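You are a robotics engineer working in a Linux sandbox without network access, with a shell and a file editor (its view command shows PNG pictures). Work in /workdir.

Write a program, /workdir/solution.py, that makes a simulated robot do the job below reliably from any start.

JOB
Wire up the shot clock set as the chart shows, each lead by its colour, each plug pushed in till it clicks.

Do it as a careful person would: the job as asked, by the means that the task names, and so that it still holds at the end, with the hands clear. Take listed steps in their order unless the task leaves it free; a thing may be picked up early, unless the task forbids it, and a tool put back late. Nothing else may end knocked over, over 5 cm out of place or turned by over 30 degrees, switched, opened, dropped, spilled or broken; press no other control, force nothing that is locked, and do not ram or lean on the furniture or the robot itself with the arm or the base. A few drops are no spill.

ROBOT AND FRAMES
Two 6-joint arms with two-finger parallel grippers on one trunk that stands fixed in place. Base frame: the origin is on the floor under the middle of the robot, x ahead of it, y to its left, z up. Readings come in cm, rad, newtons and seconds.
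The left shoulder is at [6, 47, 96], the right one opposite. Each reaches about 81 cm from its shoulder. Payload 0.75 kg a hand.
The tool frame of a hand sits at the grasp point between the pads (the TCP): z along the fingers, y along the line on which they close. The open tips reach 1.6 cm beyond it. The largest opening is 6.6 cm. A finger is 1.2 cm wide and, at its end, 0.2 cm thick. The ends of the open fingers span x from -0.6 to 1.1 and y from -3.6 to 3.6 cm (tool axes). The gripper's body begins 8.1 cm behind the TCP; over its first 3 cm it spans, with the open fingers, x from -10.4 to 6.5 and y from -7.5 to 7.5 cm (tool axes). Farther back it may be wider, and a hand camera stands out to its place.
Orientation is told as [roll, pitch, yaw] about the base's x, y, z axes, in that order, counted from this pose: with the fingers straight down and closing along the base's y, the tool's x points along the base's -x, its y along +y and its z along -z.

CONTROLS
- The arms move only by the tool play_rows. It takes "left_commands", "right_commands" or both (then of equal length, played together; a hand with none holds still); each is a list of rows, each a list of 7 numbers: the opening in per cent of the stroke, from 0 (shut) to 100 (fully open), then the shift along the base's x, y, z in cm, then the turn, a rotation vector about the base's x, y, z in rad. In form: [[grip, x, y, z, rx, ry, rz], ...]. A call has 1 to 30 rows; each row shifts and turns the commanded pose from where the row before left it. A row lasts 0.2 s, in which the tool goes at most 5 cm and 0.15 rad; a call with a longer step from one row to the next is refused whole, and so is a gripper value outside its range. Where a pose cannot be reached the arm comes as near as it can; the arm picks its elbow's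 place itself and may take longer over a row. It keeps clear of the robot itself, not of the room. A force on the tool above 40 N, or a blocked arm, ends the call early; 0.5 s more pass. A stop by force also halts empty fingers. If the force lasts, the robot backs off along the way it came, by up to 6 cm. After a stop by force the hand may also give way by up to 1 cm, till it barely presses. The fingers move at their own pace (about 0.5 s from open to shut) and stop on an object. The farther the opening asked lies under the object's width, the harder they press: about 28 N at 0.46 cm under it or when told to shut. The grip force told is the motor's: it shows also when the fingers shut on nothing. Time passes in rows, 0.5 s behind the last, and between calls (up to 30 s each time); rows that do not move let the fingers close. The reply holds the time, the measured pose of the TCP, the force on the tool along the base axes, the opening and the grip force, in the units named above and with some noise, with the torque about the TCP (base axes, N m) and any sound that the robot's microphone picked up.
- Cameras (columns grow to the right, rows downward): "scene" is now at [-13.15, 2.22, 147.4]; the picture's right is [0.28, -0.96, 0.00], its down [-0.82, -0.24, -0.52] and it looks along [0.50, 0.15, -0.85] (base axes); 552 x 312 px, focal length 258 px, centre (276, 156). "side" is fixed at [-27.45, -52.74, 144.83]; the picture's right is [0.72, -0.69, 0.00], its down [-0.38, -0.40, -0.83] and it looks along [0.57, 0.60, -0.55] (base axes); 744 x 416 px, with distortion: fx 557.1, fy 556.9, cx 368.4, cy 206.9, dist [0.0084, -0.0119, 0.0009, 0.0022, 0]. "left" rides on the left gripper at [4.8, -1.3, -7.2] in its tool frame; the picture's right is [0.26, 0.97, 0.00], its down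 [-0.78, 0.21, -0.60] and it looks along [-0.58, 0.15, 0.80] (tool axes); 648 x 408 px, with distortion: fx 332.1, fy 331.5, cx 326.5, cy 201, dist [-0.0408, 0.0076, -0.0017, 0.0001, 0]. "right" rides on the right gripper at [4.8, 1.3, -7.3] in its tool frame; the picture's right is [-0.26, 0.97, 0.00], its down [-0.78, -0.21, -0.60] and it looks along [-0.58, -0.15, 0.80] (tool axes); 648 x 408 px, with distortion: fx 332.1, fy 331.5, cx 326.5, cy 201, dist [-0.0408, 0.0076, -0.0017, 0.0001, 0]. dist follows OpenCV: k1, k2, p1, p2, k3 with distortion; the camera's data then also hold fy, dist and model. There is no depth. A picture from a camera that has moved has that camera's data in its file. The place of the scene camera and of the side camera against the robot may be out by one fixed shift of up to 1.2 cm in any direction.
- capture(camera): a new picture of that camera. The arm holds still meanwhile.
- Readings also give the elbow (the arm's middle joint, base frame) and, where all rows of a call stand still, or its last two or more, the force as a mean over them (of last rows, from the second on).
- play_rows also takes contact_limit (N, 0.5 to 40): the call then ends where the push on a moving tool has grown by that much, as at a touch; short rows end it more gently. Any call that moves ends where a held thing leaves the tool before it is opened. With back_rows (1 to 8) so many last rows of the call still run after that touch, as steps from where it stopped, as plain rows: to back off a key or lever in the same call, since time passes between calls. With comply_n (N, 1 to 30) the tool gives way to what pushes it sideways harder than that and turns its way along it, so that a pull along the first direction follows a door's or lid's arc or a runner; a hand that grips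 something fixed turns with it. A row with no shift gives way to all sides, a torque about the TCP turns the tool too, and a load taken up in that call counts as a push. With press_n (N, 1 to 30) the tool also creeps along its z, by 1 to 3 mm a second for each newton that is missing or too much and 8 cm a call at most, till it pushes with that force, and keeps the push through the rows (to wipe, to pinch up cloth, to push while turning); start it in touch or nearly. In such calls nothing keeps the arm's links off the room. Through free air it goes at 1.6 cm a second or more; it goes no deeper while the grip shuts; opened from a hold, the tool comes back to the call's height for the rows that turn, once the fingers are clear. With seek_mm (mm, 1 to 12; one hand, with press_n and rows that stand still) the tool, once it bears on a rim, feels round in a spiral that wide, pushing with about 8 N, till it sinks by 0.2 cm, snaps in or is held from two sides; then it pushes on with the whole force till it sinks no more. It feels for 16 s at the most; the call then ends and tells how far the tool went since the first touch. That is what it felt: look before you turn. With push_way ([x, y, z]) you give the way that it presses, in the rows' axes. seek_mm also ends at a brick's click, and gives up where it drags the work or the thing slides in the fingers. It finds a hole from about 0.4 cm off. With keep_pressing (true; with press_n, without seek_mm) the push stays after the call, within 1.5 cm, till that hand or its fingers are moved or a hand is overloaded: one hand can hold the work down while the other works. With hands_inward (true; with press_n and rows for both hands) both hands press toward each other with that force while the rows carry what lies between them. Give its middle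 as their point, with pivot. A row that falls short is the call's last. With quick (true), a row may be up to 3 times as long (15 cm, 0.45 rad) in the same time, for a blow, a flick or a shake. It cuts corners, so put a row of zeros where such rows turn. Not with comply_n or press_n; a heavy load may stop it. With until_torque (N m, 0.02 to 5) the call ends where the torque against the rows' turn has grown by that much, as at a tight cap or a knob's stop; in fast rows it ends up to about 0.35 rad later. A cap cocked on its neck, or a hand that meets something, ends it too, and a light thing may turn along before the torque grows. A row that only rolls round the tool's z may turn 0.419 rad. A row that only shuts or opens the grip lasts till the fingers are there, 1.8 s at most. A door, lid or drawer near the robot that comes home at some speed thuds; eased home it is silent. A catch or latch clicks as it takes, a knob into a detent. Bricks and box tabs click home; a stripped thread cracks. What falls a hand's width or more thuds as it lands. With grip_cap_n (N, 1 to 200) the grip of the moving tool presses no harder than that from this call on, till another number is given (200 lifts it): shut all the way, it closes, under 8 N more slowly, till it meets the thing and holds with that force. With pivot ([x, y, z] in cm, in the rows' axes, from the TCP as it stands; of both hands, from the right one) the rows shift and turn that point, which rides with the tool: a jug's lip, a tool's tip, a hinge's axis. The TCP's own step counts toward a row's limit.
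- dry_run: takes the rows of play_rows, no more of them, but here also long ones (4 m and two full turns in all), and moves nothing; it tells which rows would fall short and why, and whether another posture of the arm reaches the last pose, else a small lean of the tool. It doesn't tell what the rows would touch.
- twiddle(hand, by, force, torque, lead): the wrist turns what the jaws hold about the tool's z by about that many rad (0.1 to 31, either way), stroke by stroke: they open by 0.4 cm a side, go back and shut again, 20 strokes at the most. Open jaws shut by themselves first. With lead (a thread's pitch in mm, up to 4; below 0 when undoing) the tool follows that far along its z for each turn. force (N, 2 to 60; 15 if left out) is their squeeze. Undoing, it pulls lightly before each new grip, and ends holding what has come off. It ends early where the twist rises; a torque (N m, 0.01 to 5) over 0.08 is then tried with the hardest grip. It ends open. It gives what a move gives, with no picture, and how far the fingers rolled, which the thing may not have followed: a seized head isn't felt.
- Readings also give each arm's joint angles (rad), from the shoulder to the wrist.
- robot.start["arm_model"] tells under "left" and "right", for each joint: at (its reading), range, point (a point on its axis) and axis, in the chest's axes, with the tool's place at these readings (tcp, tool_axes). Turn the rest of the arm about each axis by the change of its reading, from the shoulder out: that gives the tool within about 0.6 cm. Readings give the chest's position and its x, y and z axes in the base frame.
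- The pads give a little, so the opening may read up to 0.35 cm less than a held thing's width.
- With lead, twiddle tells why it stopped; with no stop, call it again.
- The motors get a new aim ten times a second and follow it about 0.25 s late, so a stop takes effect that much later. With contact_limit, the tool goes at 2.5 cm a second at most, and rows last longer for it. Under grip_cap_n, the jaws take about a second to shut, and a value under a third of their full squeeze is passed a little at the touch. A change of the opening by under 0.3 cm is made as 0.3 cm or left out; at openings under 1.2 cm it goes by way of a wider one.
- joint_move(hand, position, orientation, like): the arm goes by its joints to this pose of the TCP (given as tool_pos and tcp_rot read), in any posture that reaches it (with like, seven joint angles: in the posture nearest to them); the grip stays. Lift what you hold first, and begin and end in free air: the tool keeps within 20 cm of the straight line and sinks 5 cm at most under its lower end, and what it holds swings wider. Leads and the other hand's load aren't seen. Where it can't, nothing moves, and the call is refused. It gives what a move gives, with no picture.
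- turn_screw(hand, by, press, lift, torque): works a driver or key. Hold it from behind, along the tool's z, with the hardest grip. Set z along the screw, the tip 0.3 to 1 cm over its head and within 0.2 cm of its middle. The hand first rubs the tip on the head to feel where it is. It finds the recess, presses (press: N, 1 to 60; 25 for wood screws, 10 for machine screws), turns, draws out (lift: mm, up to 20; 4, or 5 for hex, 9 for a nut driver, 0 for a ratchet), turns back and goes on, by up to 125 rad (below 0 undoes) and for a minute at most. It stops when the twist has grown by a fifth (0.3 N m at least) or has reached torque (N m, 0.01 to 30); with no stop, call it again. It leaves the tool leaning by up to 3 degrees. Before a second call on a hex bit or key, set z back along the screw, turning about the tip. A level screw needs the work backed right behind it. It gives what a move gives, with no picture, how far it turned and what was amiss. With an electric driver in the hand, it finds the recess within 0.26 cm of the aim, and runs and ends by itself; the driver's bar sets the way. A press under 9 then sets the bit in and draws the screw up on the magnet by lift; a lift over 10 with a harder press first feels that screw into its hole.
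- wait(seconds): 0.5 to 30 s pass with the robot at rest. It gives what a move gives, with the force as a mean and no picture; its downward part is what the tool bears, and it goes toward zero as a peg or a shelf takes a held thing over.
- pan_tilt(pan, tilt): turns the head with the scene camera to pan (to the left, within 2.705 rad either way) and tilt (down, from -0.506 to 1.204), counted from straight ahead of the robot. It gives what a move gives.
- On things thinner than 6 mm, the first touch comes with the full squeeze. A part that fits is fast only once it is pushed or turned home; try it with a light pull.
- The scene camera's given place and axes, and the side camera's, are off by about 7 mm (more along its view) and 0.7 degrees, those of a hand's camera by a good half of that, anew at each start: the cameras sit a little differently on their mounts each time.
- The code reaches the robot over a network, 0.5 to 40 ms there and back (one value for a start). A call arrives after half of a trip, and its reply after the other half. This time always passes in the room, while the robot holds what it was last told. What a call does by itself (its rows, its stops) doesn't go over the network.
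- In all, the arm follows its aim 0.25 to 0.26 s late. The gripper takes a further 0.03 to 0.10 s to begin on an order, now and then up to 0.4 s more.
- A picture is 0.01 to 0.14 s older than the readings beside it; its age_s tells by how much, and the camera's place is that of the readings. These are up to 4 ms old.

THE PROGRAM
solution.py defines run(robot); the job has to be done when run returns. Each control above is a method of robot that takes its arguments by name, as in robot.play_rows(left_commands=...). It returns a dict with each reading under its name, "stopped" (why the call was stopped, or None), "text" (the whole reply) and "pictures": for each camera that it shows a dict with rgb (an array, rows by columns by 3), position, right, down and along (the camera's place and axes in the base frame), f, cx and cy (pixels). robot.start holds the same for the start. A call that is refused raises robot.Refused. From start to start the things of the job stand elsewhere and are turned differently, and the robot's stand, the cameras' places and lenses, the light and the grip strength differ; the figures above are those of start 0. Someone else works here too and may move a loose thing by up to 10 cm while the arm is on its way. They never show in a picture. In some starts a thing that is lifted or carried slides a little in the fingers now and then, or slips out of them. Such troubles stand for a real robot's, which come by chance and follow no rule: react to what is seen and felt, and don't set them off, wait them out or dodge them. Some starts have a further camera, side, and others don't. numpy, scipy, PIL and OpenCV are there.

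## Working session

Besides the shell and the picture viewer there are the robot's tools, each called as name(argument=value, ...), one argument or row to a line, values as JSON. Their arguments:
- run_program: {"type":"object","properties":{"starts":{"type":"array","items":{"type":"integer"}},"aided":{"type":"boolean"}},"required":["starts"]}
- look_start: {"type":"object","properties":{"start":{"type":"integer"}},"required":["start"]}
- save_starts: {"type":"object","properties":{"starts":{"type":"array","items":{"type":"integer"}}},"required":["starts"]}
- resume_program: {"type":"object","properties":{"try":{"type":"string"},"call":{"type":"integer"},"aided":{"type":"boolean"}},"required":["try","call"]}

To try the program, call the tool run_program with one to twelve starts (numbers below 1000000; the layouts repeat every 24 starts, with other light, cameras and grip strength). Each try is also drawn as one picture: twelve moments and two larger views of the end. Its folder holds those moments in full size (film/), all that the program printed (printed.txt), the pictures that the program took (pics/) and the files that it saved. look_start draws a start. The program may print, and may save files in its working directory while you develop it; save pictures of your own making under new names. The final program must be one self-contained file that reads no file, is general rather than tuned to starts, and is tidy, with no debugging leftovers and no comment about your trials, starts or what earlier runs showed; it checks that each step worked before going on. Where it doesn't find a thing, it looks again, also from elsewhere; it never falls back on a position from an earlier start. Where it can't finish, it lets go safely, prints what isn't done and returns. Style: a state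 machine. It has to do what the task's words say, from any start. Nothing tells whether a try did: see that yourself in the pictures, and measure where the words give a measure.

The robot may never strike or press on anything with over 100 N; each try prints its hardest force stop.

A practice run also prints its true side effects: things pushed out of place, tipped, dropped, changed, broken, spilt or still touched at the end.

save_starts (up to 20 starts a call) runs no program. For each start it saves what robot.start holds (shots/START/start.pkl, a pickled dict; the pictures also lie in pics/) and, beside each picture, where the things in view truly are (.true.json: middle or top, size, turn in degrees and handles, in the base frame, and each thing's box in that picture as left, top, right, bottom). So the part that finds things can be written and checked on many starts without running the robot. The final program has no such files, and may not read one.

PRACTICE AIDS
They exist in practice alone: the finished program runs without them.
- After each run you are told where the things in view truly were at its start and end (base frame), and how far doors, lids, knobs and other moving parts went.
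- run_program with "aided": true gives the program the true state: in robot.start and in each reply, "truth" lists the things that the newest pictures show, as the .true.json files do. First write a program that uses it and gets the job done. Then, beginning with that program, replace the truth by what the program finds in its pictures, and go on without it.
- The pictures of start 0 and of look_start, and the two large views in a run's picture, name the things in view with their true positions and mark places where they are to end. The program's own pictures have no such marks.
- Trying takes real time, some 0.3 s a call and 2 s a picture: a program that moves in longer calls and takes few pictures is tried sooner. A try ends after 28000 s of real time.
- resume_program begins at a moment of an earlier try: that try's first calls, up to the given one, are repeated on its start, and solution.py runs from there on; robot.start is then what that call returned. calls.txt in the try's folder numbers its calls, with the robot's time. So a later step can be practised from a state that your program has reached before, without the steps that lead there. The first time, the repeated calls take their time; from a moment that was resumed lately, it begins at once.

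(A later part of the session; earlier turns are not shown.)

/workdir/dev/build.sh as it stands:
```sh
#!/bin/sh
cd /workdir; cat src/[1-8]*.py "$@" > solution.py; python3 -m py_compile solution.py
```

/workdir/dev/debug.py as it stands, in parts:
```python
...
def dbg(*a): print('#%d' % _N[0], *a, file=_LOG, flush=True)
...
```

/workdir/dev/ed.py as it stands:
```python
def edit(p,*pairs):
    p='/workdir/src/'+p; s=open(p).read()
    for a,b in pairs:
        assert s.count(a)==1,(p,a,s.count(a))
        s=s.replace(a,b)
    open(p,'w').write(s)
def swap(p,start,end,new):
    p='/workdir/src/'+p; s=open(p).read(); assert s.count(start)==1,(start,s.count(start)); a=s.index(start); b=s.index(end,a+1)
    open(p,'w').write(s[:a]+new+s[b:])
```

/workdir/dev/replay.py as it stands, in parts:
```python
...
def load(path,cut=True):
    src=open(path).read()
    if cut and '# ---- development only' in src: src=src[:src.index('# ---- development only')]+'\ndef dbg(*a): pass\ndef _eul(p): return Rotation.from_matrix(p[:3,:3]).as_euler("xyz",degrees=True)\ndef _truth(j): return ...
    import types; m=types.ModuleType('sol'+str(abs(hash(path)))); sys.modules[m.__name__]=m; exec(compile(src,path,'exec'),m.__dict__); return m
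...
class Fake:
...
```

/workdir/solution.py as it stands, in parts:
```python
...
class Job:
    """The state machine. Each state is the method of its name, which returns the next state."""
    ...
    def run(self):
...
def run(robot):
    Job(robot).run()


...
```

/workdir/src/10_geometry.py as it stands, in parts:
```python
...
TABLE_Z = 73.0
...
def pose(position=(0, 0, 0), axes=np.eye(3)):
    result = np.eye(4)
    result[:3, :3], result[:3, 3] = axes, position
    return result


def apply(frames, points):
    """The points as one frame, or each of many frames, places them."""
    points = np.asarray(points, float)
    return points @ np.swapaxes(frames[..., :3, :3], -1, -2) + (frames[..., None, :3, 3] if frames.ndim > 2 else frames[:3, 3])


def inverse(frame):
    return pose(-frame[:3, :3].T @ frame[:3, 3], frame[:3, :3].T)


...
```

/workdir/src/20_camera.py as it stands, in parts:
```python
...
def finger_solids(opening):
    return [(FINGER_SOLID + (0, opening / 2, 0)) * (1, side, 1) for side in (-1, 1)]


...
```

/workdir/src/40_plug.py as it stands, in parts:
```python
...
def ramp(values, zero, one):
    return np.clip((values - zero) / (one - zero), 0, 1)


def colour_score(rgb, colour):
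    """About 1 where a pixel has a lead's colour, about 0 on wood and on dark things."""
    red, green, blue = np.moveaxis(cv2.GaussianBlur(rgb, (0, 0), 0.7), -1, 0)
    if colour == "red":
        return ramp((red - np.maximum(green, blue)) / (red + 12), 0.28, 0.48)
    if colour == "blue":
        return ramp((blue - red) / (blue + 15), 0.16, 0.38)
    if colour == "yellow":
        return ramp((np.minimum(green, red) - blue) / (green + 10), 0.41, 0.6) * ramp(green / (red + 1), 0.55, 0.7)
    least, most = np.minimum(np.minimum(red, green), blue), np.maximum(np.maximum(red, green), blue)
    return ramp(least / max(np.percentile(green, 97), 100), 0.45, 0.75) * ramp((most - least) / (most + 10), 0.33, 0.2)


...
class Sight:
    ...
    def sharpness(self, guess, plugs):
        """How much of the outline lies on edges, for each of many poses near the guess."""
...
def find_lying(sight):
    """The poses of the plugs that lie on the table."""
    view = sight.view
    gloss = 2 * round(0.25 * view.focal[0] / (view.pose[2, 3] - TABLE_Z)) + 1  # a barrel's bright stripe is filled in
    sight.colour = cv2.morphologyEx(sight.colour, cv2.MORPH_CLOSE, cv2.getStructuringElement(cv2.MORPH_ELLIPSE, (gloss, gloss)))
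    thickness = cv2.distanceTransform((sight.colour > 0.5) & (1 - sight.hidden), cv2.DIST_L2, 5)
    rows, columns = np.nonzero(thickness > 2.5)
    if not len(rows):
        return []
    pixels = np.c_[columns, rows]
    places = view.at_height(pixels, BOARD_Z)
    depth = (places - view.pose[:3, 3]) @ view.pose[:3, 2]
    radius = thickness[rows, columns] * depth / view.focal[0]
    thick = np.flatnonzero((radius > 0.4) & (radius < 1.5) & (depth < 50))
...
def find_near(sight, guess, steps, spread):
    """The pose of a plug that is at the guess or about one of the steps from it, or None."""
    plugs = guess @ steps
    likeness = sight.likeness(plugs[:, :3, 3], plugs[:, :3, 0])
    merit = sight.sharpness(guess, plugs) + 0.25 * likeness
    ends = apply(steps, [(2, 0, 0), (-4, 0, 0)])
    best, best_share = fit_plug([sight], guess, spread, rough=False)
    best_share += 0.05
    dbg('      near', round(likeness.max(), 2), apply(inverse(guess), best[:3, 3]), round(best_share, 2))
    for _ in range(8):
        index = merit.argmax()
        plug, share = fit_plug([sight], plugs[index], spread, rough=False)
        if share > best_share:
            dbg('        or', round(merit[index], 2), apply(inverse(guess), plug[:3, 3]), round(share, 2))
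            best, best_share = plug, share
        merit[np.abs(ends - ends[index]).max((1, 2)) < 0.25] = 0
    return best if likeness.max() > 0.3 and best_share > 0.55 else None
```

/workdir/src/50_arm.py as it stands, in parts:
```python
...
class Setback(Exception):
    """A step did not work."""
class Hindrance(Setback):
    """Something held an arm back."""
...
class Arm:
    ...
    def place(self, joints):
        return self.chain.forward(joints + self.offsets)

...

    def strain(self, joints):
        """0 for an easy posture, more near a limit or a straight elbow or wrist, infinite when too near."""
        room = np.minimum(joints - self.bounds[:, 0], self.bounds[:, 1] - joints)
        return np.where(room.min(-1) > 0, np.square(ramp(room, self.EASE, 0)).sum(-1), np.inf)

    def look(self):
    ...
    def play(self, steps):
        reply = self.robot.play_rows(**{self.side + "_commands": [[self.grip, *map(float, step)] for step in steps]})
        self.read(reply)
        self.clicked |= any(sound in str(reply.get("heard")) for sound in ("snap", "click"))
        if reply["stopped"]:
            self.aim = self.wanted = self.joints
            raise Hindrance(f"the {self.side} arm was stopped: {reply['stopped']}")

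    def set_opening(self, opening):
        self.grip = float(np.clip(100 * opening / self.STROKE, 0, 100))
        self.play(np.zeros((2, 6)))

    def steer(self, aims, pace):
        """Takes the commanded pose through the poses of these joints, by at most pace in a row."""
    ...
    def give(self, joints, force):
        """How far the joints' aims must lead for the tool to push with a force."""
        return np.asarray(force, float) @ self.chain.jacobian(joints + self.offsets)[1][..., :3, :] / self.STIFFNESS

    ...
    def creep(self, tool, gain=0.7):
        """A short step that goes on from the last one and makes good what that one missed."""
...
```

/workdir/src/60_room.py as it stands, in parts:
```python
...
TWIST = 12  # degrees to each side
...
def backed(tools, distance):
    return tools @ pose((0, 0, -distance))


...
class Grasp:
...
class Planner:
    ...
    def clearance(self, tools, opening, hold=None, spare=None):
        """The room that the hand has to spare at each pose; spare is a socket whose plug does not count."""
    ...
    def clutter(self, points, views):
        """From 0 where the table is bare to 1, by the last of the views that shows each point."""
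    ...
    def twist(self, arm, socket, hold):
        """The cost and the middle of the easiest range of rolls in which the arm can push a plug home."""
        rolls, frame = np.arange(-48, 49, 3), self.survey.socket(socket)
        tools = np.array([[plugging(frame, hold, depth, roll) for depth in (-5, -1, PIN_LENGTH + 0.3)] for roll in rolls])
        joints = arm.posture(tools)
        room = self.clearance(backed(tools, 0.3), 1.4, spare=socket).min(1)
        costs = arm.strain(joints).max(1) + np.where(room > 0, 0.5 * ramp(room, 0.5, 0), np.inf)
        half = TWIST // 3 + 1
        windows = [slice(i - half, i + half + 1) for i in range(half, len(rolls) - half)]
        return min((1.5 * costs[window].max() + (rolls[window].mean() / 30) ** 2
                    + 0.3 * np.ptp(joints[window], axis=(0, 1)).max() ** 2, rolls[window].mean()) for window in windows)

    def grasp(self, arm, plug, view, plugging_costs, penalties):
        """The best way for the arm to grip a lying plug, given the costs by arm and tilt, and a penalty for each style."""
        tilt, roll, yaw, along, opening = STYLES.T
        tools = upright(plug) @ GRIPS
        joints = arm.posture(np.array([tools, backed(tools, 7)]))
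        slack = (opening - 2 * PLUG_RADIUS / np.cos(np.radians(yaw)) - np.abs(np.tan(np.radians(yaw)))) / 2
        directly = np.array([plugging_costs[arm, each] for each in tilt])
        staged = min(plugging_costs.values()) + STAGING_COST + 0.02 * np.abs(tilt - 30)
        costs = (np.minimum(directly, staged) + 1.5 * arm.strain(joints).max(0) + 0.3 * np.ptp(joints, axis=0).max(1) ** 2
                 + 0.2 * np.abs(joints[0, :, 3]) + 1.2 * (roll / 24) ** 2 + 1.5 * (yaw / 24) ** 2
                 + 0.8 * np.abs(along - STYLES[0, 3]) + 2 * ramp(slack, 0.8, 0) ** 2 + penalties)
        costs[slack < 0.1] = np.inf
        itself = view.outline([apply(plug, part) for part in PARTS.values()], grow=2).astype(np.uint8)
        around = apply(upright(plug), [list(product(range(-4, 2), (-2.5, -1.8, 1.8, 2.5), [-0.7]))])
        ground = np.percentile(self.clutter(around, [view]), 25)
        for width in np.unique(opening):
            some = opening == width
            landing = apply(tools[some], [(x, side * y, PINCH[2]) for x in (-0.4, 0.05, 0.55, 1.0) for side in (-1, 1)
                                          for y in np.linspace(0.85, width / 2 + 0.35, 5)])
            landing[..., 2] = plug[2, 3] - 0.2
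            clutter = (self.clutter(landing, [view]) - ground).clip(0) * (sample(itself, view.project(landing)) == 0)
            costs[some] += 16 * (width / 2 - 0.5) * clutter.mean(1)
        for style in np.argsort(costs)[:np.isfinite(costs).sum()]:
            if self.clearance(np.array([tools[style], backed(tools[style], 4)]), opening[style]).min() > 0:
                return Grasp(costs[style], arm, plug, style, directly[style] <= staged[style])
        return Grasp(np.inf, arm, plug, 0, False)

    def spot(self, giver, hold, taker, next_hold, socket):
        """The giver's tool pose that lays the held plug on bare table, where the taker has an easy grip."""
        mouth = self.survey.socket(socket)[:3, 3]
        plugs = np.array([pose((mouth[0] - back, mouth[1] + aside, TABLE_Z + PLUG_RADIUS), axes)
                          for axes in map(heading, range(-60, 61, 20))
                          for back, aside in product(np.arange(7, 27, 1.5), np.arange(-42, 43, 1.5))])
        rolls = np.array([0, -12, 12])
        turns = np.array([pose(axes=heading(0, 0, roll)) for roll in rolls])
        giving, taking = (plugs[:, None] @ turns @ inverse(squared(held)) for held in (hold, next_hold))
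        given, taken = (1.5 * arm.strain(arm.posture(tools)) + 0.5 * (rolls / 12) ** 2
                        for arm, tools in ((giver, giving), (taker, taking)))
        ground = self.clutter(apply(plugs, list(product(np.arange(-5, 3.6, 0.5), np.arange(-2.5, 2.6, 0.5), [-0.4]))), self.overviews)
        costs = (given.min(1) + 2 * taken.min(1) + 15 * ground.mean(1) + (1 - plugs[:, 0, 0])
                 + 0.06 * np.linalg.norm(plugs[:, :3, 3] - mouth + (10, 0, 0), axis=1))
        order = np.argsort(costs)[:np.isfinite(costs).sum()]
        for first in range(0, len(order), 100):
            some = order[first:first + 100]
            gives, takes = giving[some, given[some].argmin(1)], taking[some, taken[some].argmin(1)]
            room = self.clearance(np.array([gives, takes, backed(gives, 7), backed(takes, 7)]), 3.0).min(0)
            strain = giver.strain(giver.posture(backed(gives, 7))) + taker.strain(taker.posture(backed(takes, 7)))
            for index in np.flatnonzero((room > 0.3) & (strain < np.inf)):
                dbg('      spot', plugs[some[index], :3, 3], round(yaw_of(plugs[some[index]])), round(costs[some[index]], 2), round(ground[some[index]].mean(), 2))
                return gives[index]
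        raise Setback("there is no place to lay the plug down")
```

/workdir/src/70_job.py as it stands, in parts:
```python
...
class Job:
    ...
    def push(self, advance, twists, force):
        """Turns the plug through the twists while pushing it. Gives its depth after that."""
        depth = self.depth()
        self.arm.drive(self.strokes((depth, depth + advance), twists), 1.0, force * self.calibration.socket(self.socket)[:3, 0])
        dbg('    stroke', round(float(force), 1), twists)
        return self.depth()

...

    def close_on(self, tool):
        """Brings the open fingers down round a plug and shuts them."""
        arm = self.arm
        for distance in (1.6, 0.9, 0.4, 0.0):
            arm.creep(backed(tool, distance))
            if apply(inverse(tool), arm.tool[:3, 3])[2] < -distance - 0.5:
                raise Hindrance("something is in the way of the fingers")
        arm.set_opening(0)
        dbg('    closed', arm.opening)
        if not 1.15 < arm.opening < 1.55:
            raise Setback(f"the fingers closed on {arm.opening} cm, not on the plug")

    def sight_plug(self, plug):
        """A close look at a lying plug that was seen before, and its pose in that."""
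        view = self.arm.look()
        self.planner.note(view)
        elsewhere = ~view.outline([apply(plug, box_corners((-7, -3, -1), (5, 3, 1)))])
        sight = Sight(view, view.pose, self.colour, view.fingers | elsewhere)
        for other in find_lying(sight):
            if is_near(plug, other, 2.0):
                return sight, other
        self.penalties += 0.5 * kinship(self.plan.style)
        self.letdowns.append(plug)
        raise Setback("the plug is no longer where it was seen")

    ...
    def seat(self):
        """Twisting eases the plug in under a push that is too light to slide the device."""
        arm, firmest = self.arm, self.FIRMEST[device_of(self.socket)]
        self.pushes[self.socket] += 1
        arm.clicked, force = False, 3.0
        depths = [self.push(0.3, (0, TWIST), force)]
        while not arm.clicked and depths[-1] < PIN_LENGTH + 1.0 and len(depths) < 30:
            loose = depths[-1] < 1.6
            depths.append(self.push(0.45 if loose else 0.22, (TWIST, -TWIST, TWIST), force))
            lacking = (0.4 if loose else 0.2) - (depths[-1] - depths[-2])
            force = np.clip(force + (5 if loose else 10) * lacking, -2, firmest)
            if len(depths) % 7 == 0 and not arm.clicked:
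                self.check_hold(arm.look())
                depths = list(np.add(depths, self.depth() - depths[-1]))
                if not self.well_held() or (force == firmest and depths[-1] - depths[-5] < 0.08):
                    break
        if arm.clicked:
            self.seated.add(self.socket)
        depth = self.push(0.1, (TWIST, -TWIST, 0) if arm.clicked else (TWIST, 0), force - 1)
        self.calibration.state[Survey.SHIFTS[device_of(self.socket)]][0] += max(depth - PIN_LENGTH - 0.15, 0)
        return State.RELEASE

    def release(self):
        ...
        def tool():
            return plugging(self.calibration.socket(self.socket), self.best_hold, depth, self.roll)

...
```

View /workdir/dev/a.png

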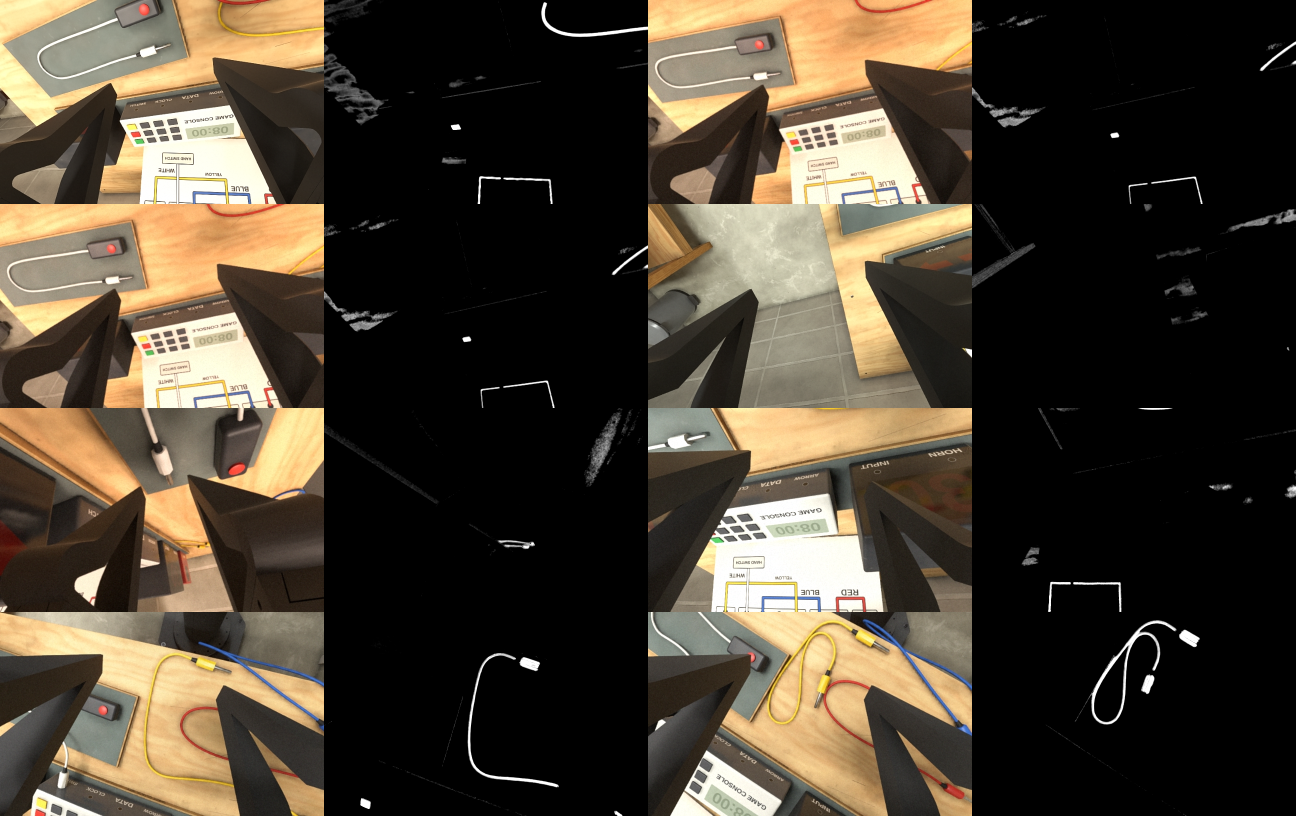

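```bash
cd /workdir && cp -r src old/src_v3 && python3 - <<'EOF'
import sys; sys.path.insert(0,'dev'); from ed import *
edit('40_plug.py',
("""        return ramp((np.minimum(green, red) - blue) / (green + 10), 0.41, 0.6) * ramp(green / (red + 1), 0.55, 0.7)
""","""        depth = (np.minimum(green, red) - blue) / (green + 10)
        matt = ramp(depth, 0.41, 0.6) * ramp(green / (red + 1), 0.55, 0.7)
        glossy = ramp(depth, 0.2, 0.3) * ramp((green - blue) / (np.abs(red - blue) + 1), 0.74, 0.84)
        return np.maximum(matt, np.minimum(glossy, closed(matt, 21)))
"""),
("""def colour_score(rgb, colour):""","""def closed(image, size):
    \"\"\"The image with its dark gaps of less than that size filled in.\"\"\"
    return cv2.morphologyEx(image, cv2.MORPH_CLOSE, cv2.getStructuringElement(cv2.MORPH_ELLIPSE, (size, size)))


def colour_score(rgb, colour):"""),
("""    gloss = 2 * round(0.25 * view.focal[0] / (view.pose[2, 3] - TABLE_Z)) + 1  # a barrel's bright stripe is filled in
    sight.colour = cv2.morphologyEx(sight.colour, cv2.MORPH_CLOSE, cv2.getStructuringElement(cv2.MORPH_ELLIPSE, (gloss, gloss)))
""","""    stripe = 0.5 * view.focal[0] / (view.pose[2, 3] - TABLE_Z)  # the width of a barrel's gloss
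    sight.colour = closed(sight.colour, 2 * round(stripe / 2) + 1)
"""))
edit('50_arm.py',
('''    def strain(self, joints):
        """0 for an easy posture, more near a limit or a straight elbow or wrist, infinite when too near."""
        room = np.minimum(joints - self.bounds[:, 0], self.bounds[:, 1] - joints)
        return np.where(room.min(-1) > 0, np.square(ramp(room, self.EASE, 0)).sum(-1), np.inf)
''','''    def strain(self, joints, grace=0.0):
        """0 for an easy posture, more near a limit or a straight elbow or wrist, infinite past the bounds and the grace."""
        room = np.minimum(joints - self.bounds[:, 0], self.bounds[:, 1] - joints)
        strains = np.square(ramp(room, self.EASE, 0)) + 2 * np.square(ramp(room, 0.07, -0.09))
        return np.where(room.min(-1) > -grace, strains.sum(-1), np.inf)
'''),
('''        if reply["stopped"]:
            self.aim = self.wanted = self.joints
            raise Hindrance(f"the {self.side} arm was stopped: {reply['stopped']}")
''','''        if reply["stopped"] or "out of reach" in reply["text"]:
            self.aim = self.wanted = self.joints
            raise Hindrance(f"the {self.side} arm did not finish its move: {reply['stopped'] or 'out of reach'}")
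'''))
edit('60_room.py',
("costs = arm.strain(joints).max(1) + np.where(room > 0, 0.5 * ramp(room, 0.5, 0), np.inf)","costs = arm.strain(joints, grace=0.09).max(1) + np.where(room > 0, 0.5 * ramp(room, 0.5, 0), np.inf)"),
("""            costs[some] += 16 * (width / 2 - 0.5) * clutter.mean(1)
        for style in np.argsort(costs)[:np.isfinite(costs).sum()]:
            if self.clearance(np.array([tools[style], backed(tools[style], 4)]), opening[style]).min() > 0:
                return Grasp(costs[style], arm, plug, style, directly[style] <= staged[style])
        return Grasp(np.inf, arm, plug, 0, False)
""","""            dip = TABLE_Z - apply(tools[some], np.vstack(finger_solids(width)))[..., 2].min(1)
            room = self.clearance(np.array([backed(tools[some], back) for back in (0, 3.5, 7)]), width).min(0)
            costs[some] += (16 * (width / 2 - 0.5) * clutter.mean(1) + 3 * dip.clip(0)
                            + np.where(room > -0.6, 6 * ramp(room, 0.4, -0.6) ** 2, np.inf))
        style = costs.argmin()
        return Grasp(costs[style], arm, plug, style, directly[style] <= staged[style])
"""),
("""                 + 0.06 * np.linalg.norm(plugs[:, :3, 3] - mouth + (10, 0, 0), axis=1))""",
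"""                 + 0.06 * np.linalg.norm(plugs[:, :3, 3] - mouth + (10, 0, 0), axis=1)
                 + 1.5 * ramp(plugs[:, 0, 3], 40, 31))  # the lead may spring back toward the deck and the table's edge"""))
swap('70_job.py','    def close_on(self, tool):','    def sight_plug','''    def descend(self, tool):
        """Creeps along the fingers to a pose, insisting a little against friction. Gives how far short it stays."""
        for _ in range(3):
            self.arm.creep(tool)
            short = -apply(inverse(tool), self.arm.tool[:3, 3])[2]
            if short < 0.25:
                break
        return short

    def close_on(self, tool):
        """Brings the open fingers down round a plug and shuts them."""
        arm = self.arm
        for distance in (1.6, 0.9, 0.4):
            if self.descend(backed(tool, distance)) > 0.6:
                raise Hindrance("something is in the way of the fingers")
        if self.descend(tool) > 0.25:  # a leaning hand's lower finger may be on the table
            arm.set_opening(1.7)
            if self.descend(tool) > 0.55:
                raise Hindrance("something is in the way of the fingers")
        arm.set_opening(0)
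        dbg('    closed', arm.opening)
        if not 1.15 < arm.opening < 1.55:
            raise Setback(f"the fingers closed on {arm.opening} cm, not on the plug")

''')
edit('70_job.py',
("""        if arm.clicked:
            self.seated.add(self.socket)
        depth = self.push(0.1, (TWIST, -TWIST, 0) if arm.clicked else (TWIST, 0), force - 1)
""","""        depth = self.push(0.1, (TWIST, -TWIST, 0) if arm.clicked else (TWIST, 0), force - 1)
        if arm.clicked:
            self.seated.add(self.socket)
"""))
EOF
sh dev/build.sh dev/debug.py; python3 dev/k2.py | sed -n '2p;6p;11p;16,17p;22p'; cat dev/r3.py
```

```text
1 [51. -1.] -2 R0.3 R0.6 R0.5 L1.5 L0.5 L1.2 L0.4 | R0.4 R0.7 R0.5 L1.3 L0.5 L0.9 L0.5 |
5 [54. -0.] 1 R0.5 R0.8 R0.7 L3.1 L0.6 L0.9 L0.4 | R0.5 R0.8 R0.7 L1.9 L0.6 L0.9 L0.5 |
10 [55. -0.] -2 R0.5 R0.6 R0.9 L3.5 L0.7 L1.3 L0.5 | R0.5 R0.7 R0.8 L2.1 L0.7 L1.0 L0.6 |
15 [53. -1.] -1 R0.4 R0.7 R0.6 L2.2 L0.5 L1.1 L0.4 | R0.4 R0.8 R0.6 L1.6 L0.6 L0.9 L0.5 |
16 [52. -1.] -2 R0.4 R0.6 R0.5 L1.7 L0.5 L1.2 L0.4 | R0.4 R0.7 R0.5 L1.4 L0.5 L0.9 L0.5 |
21 [49. -4.] 0 R0.4 R0.9 R0.3 R1.1 L0.4 L0.9 L0.3 | R0.4 R1.0 R0.4 R1.1 L0.5 L0.7 L0.4 |
import sys,time; sys.path.insert(0,'dev')
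from replay import *
S=load('solution.py'); ims=[]
for d,k,c,p,yaw,sock in (('026_start29',31,'white',(45.97,-10.21,74.78),81,'console SWITCH'),('026_start30',148,'white',(33.25,1.33,73.95),63,'console SWITCH'),('026_start29',175,'blue',(39.04,33.22,73.92),88,'console CLOCK'),('026_start29',219,'blue',(31.3,3.3,73.95),46,'console CLOCK'),('026_start30',703,'white',(37.3,-1,73.8),46,'console SWITCH'),('026_start30',1171,'yellow',(32.9,-3.7,73.8),-1,'arrow INPUT')):
    d='runs/'+d; R=Fake(d); m=pickle.load(open(d+'/views.pkl','rb'))[k]; v=S.View.__new__(S.View); v.__dict__.update(m); v.rgb=cv2.imdecode(R.calls[k-1][2]['pictures'][m['side']]['rgb'],1).astype(np.float32); v.light=v.rgb[...,1:].mean(2); v.fingers=v.outline(S.finger_solids(v.opening),v.mount,grow=2)
    J=S.Job(R); J.calibration.restart(v.frame[:2,3]); J.calibration.state[5]=np.radians(S.yaw_of(v.frame)); J.socket=sock; J.arm=J.arms[v.side=='right']; J.arm.look=lambda:v; J.choose_taker()
    J.plan=S.Grasp(0,J.arm,None,0,True); t=time.time()
    try: si,plug=J.sight_plug(S.pose(p,S.heading(yaw)))
    except S.Setback as e: print(k,e); continue
    t1=time.time(); g=J.planner.grasp(J.arm,plug,v,J.costs,0.0); print(k,plug[:3,3],round(S.yaw_of(plug)),round(g.cost,2),S.STYLES[g.style],g.direct,round(t1-t,2),round(time.time()-t1,2))
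    im=v.rgb[...,::-1].astype(np.uint8).copy(); w=S.STYLES[g.style,4]
    for sd in(-1,1): q=v.project(S.apply(g.tool,[(-.2,sd*w/2,1.6),(.8,sd*w/2,1.6)])).round().astype(int); cv2.line(im,tuple(q[0]),tuple(q[1]),(0,255,0),2)
    x,y=v.project(S.apply(plug,(-1.5,0,0))); ims.append(cv2.resize(cv2.getRectSubPix(im,(160,140),(float(x),float(y)))[::-1,::-1],None,fx=2,fy=2))
sheet(ims,3)
```

```bash
cd /workdir && python3 - <<'EOF'
import sys; sys.path.insert(0,'dev'); from ed import *
swap('70_job.py','    def descend(self, tool):','        arm.set_opening(0)\n','''    def close_on(self, tool):
        """Brings the open fingers down round a plug and shuts them."""
        arm, nudge = self.arm, self.arm.give(self.arm.joints, 4 * tool[:3, 2])

        def short(joints):
            return -apply(inverse(tool), arm.place(joints)[:3, 3])[2]

        slack = 0.55 + short(arm.joints) - short(arm.joints + nudge)
        for distance in (1.6, 0.9, 0.4, 0.0):
            arm.creep(backed(tool, distance))
            if short(arm.joints) > distance + slack:
                raise Hindrance("something is in the way of the fingers")
        for opening in (arm.opening, 1.7):  # a joint may stick, or a leaning hand's lower finger stand on the table
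            if short(arm.joints) > 0.25:
                arm.set_opening(opening)
                arm.steer([arm.aim + nudge], 0.6)
                dbg('    nudged', opening, short(arm.joints))
        if short(arm.joints) > 0.6:
            raise Hindrance("something is in the way of the fingers")
''')
EOF
sh dev/build.sh dev/debug.py; sed -i "s/m=pickle.load(open(d+'\/views.pkl','rb'))\[k\]/m=read(d)[2][k]/" dev/r3.py; python3 dev/r3.py; python3 dev/f1.py 2>&1 | tail -5
```

```text
31 [ 45.84 -10.49  75.12] 83 0.67 [30.   0.   0.  -1.9  3. ] True 0.6 0.75
148 [32.94  0.98 74.5 ] 63 0.32 [30.   0.   0.  -1.9  3. ] True 0.74 0.82
175 [39.05 33.22 73.91] 88 8.4 [30.   0.   0.  -1.9  1.8] False 0.83 0.76
219 [31.6   3.59 73.66] 46 3.19 [30.   0.   0.  -1.1  1.8] True 1.44 0.81
703 [37.47 -0.85 73.73] 47 2.99 [30.   0.   0.  -1.1  2.3] True 0.88 0.71
1171 [33.02 -3.64 73.76] -1 2.37 [ 30.  -12.    0.   -1.9   1.8] True 1.09 0.82
false 26 right white [ 44.28 -19.13  74.28] -90 boot 0.0
false 31 right white [ 39.73 -11.13  73.66] -88 boot 0.0
false 34 right red [ 39.65 -12.07  74.55] -70 boot 0.68
125 3 6 0.5223196171224117
[0.16, 0.17, 0.17, 0.17, 0.18, 0.18, 0.2, 0.2, 0.25, 0.25, 0.26, 0.26, 0.26, 0.27, 0.27, 0.27, 0.27, 0.27, 0.27, 0.29, 0.29, 0.3, 0.3, 0.3, 0.31, 0.32, 0.33, 0.34, 0.34, 0.34, 0.34, 0.34, 0.34, 0.34, 0.36, 0.36, 0.36, 0.36, 0.36, 0.36, 0.37, 0.37, 0.37, 0.39, 0.39, 0.39, 0.39, 0.4, 0.4, 0.4, 0.41, 0.41, 0.41, 0.41, 0.41, 0.41, 0.42, 0.42, 0.42, 0.42, 0.43, 0.43, 0.43, 0.43, 0.43, 0.44, 0.44, 0.44, 0.44, 0.44, 0.44, 0.44, 0.44, 0.44, 0.44, 0.44, 0.44, 0.45, 0.45, 0.45, 0.45, 0.45, 0.45, 0.45, 0.45, 0.45, 0.45, 0.45, 0.46, 0.46, 0.46, 0.46, 0.46, 0.46, 0.47, 0.47, 0.47, 0.47, 0.48, 0.48, 0.48, 0.48, 0.49, 0.49, 0.49, 0.49, 0.49, 0.49, 0.49, 0.5, 0.5, 0.5, 0.5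, 0.51, 0.51, 0.51, 0.52, 0.52, 0.52, 0.52, 0.52, 0.54, 0.54, 0.55, 0.55, 0.55, 0.55, 0.55, 0.56, 0.56, 0.56, 0.57, 0.57, 0.57, 0.57, 0.57, 0.6, 0.6, 0.6, 0.61, 0.61, 0.62, 0.62, 0.62, 0.62, 0.62, 0.65, 0.65, 0.68, 0.7, 0.7, 0.72, 0.72, 0.75, 0.77, 0.77, 0.78, 0.79, 0.79]
```

```bash
cd /workdir && cat > dev/m1.py <<'EOF'
import sys,time,tracemalloc; sys.path.insert(0,'dev')
from replay import *
d='runs/027_start59'; S=load(d+'/solution.py'); R=Fake(d); J=S.Job(R)
tracemalloc.start()
def wrap(o,n):
    f=getattr(o,n)
    def g(*a,**k):
        b=tracemalloc.get_traced_memory()[0]; tracemalloc.reset_peak(); t=time.time(); r=f(*a,**k); p=(tracemalloc.get_traced_memory()[1]-b)/1e6
        if p>P.get(n,(0,))[0]: P[n]=(round(p),round(b/1e6),round(time.time()-t,1))
        return r
    setattr(o,n,g)
P={}
for n in ('spot','grasp','twist','vantage','route','note'): wrap(S.Planner,n)
for n in ('find_lying','find_near','fit_mount'): wrap(S,n)
wrap(S.Survey,'observe')
R.calls=R.calls[:200]
try: J.run()
except IndexError: pass
print(P); import resource; print(resource.getrusage(0).ru_maxrss//1024)
EOF
python3 dev/m1.py; python3 -c "
import numpy,cv2,scipy.optimize,scipy.spatial.transform,resource; print(resource.getrusage(0).ru_maxrss//1024)"
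```

```text
grasp, arrow INPUT: the right arm fell short
dock, arrow INPUT: the tip missed the hole
dock, arrow INPUT: the tip missed the hole
{'route': (1, 6, 0.1), 'vantage': (8, 0, 0.1), 'note': (16, 47, 0.0), 'find_lying': (11, 23, 3.7), 'fit_mount': (2, 12, 0.1), 'observe': (17, 17, 0.6), 'twist': (3, 47, 0.1), 'grasp': (5, 54, 0.0), 'find_near': (111, 74, 6.1), 'spot': (183, 18, 0.7)}
351
89
```

```bash
cd /workdir && python3 - <<'EOF'
import sys; sys.path.insert(0,'dev'); from ed import *
edit('60_room.py',
("""        ground = self.clutter(apply(plugs, list(product(np.arange(-5, 3.6, 0.5), np.arange(-2.5, 2.6, 0.5), [-0.4]))), self.overviews)
        costs = (given.min(1) + 2 * taken.min(1) + 15 * ground.mean(1) + (1 - plugs[:, 0, 0])
""","""        patch = list(product(np.arange(-5, 3.6, 0.5), np.arange(-2.5, 2.6, 0.5), [-0.4]))
        ground = np.hstack([self.clutter(apply(some, patch), self.overviews).mean(1) for some in np.array_split(plugs, 20)])
        costs = (given.min(1) + 2 * taken.min(1) + 15 * ground + (1 - plugs[:, 0, 0])
"""),("round(ground[some[index]].mean(), 2)","round(ground[some[index]], 2)"))
edit('40_plug.py',
("    merit = sight.sharpness(guess, plugs) + 0.25 * likeness\n","    merit = np.hstack([sight.sharpness(guess, some) for some in np.array_split(plugs, 8)]) + 0.25 * likeness\n"))
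EOF
sh dev/build.sh dev/debug.py; grep -n "def spot" -A28 src/60_room.py | head -40
```

```text
214:    def spot(self, giver, hold, taker, next_hold, socket):
215-        """The giver's tool pose that lays the held plug on bare table, where the taker has an easy grip."""
216-        mouth = self.survey.socket(socket)[:3, 3]
217-        plugs = np.array([pose((mouth[0] - back, mouth[1] + aside, TABLE_Z + PLUG_RADIUS), axes)
218-                          for axes in map(heading, range(-60, 61, 20))
219-                          for back, aside in product(np.arange(7, 27, 1.5), np.arange(-42, 43, 1.5))])
220-        rolls = np.array([0, -12, 12])
221-        turns = np.array([pose(axes=heading(0, 0, roll)) for roll in rolls])
222-        giving, taking = (plugs[:, None] @ turns @ inverse(squared(held)) for held in (hold, next_hold))
223-        given, taken = (1.5 * arm.strain(arm.posture(tools)) + 0.5 * (rolls / 12) ** 2
224-                        for arm, tools in ((giver, giving), (taker, taking)))
225-        patch = list(product(np.arange(-5, 3.6, 0.5), np.arange(-2.5, 2.6, 0.5), [-0.4]))
226-        ground = np.hstack([self.clutter(apply(some, patch), self.overviews).mean(1) for some in np.array_split(plugs, 20)])
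227-        costs = (given.min(1) + 2 * taken.min(1) + 15 * ground + (1 - plugs[:, 0, 0])
228-                 + 0.06 * np.linalg.norm(plugs[:, :3, 3] - mouth + (10, 0, 0), axis=1)
229-                 + 1.5 * ramp(plugs[:, 0, 3], 40, 31))  # the lead may spring back toward the deck and the table's edge
230-        order = np.argsort(costs)[:np.isfinite(costs).sum()]
231-        for first in range(0, len(order), 100):
232-            some = order[first:first + 100]
233-            gives, takes = giving[some, given[some].argmin(1)], taking[some, taken[some].argmin(1)]
234-            room = self.clearance(np.array([gives, takes, backed(gives, 7), backed(takes, 7)]), 3.0).min(0)
235-            strain = giver.strain(giver.posture(backed(gives, 7))) + taker.strain(taker.posture(backed(takes, 7)))
236-            for index in np.flatnonzero((room > 0.3) & (strain < np.inf)):
237-                dbg('      spot', plugs[some[index], :3, 3], round(yaw_of(plugs[some[index]])), round(costs[some[index]], 2), round(ground[some[index]], 2))
238-                return gives[index]
239-        raise Setback("there is no place to lay the plug down")
240-
241-
```

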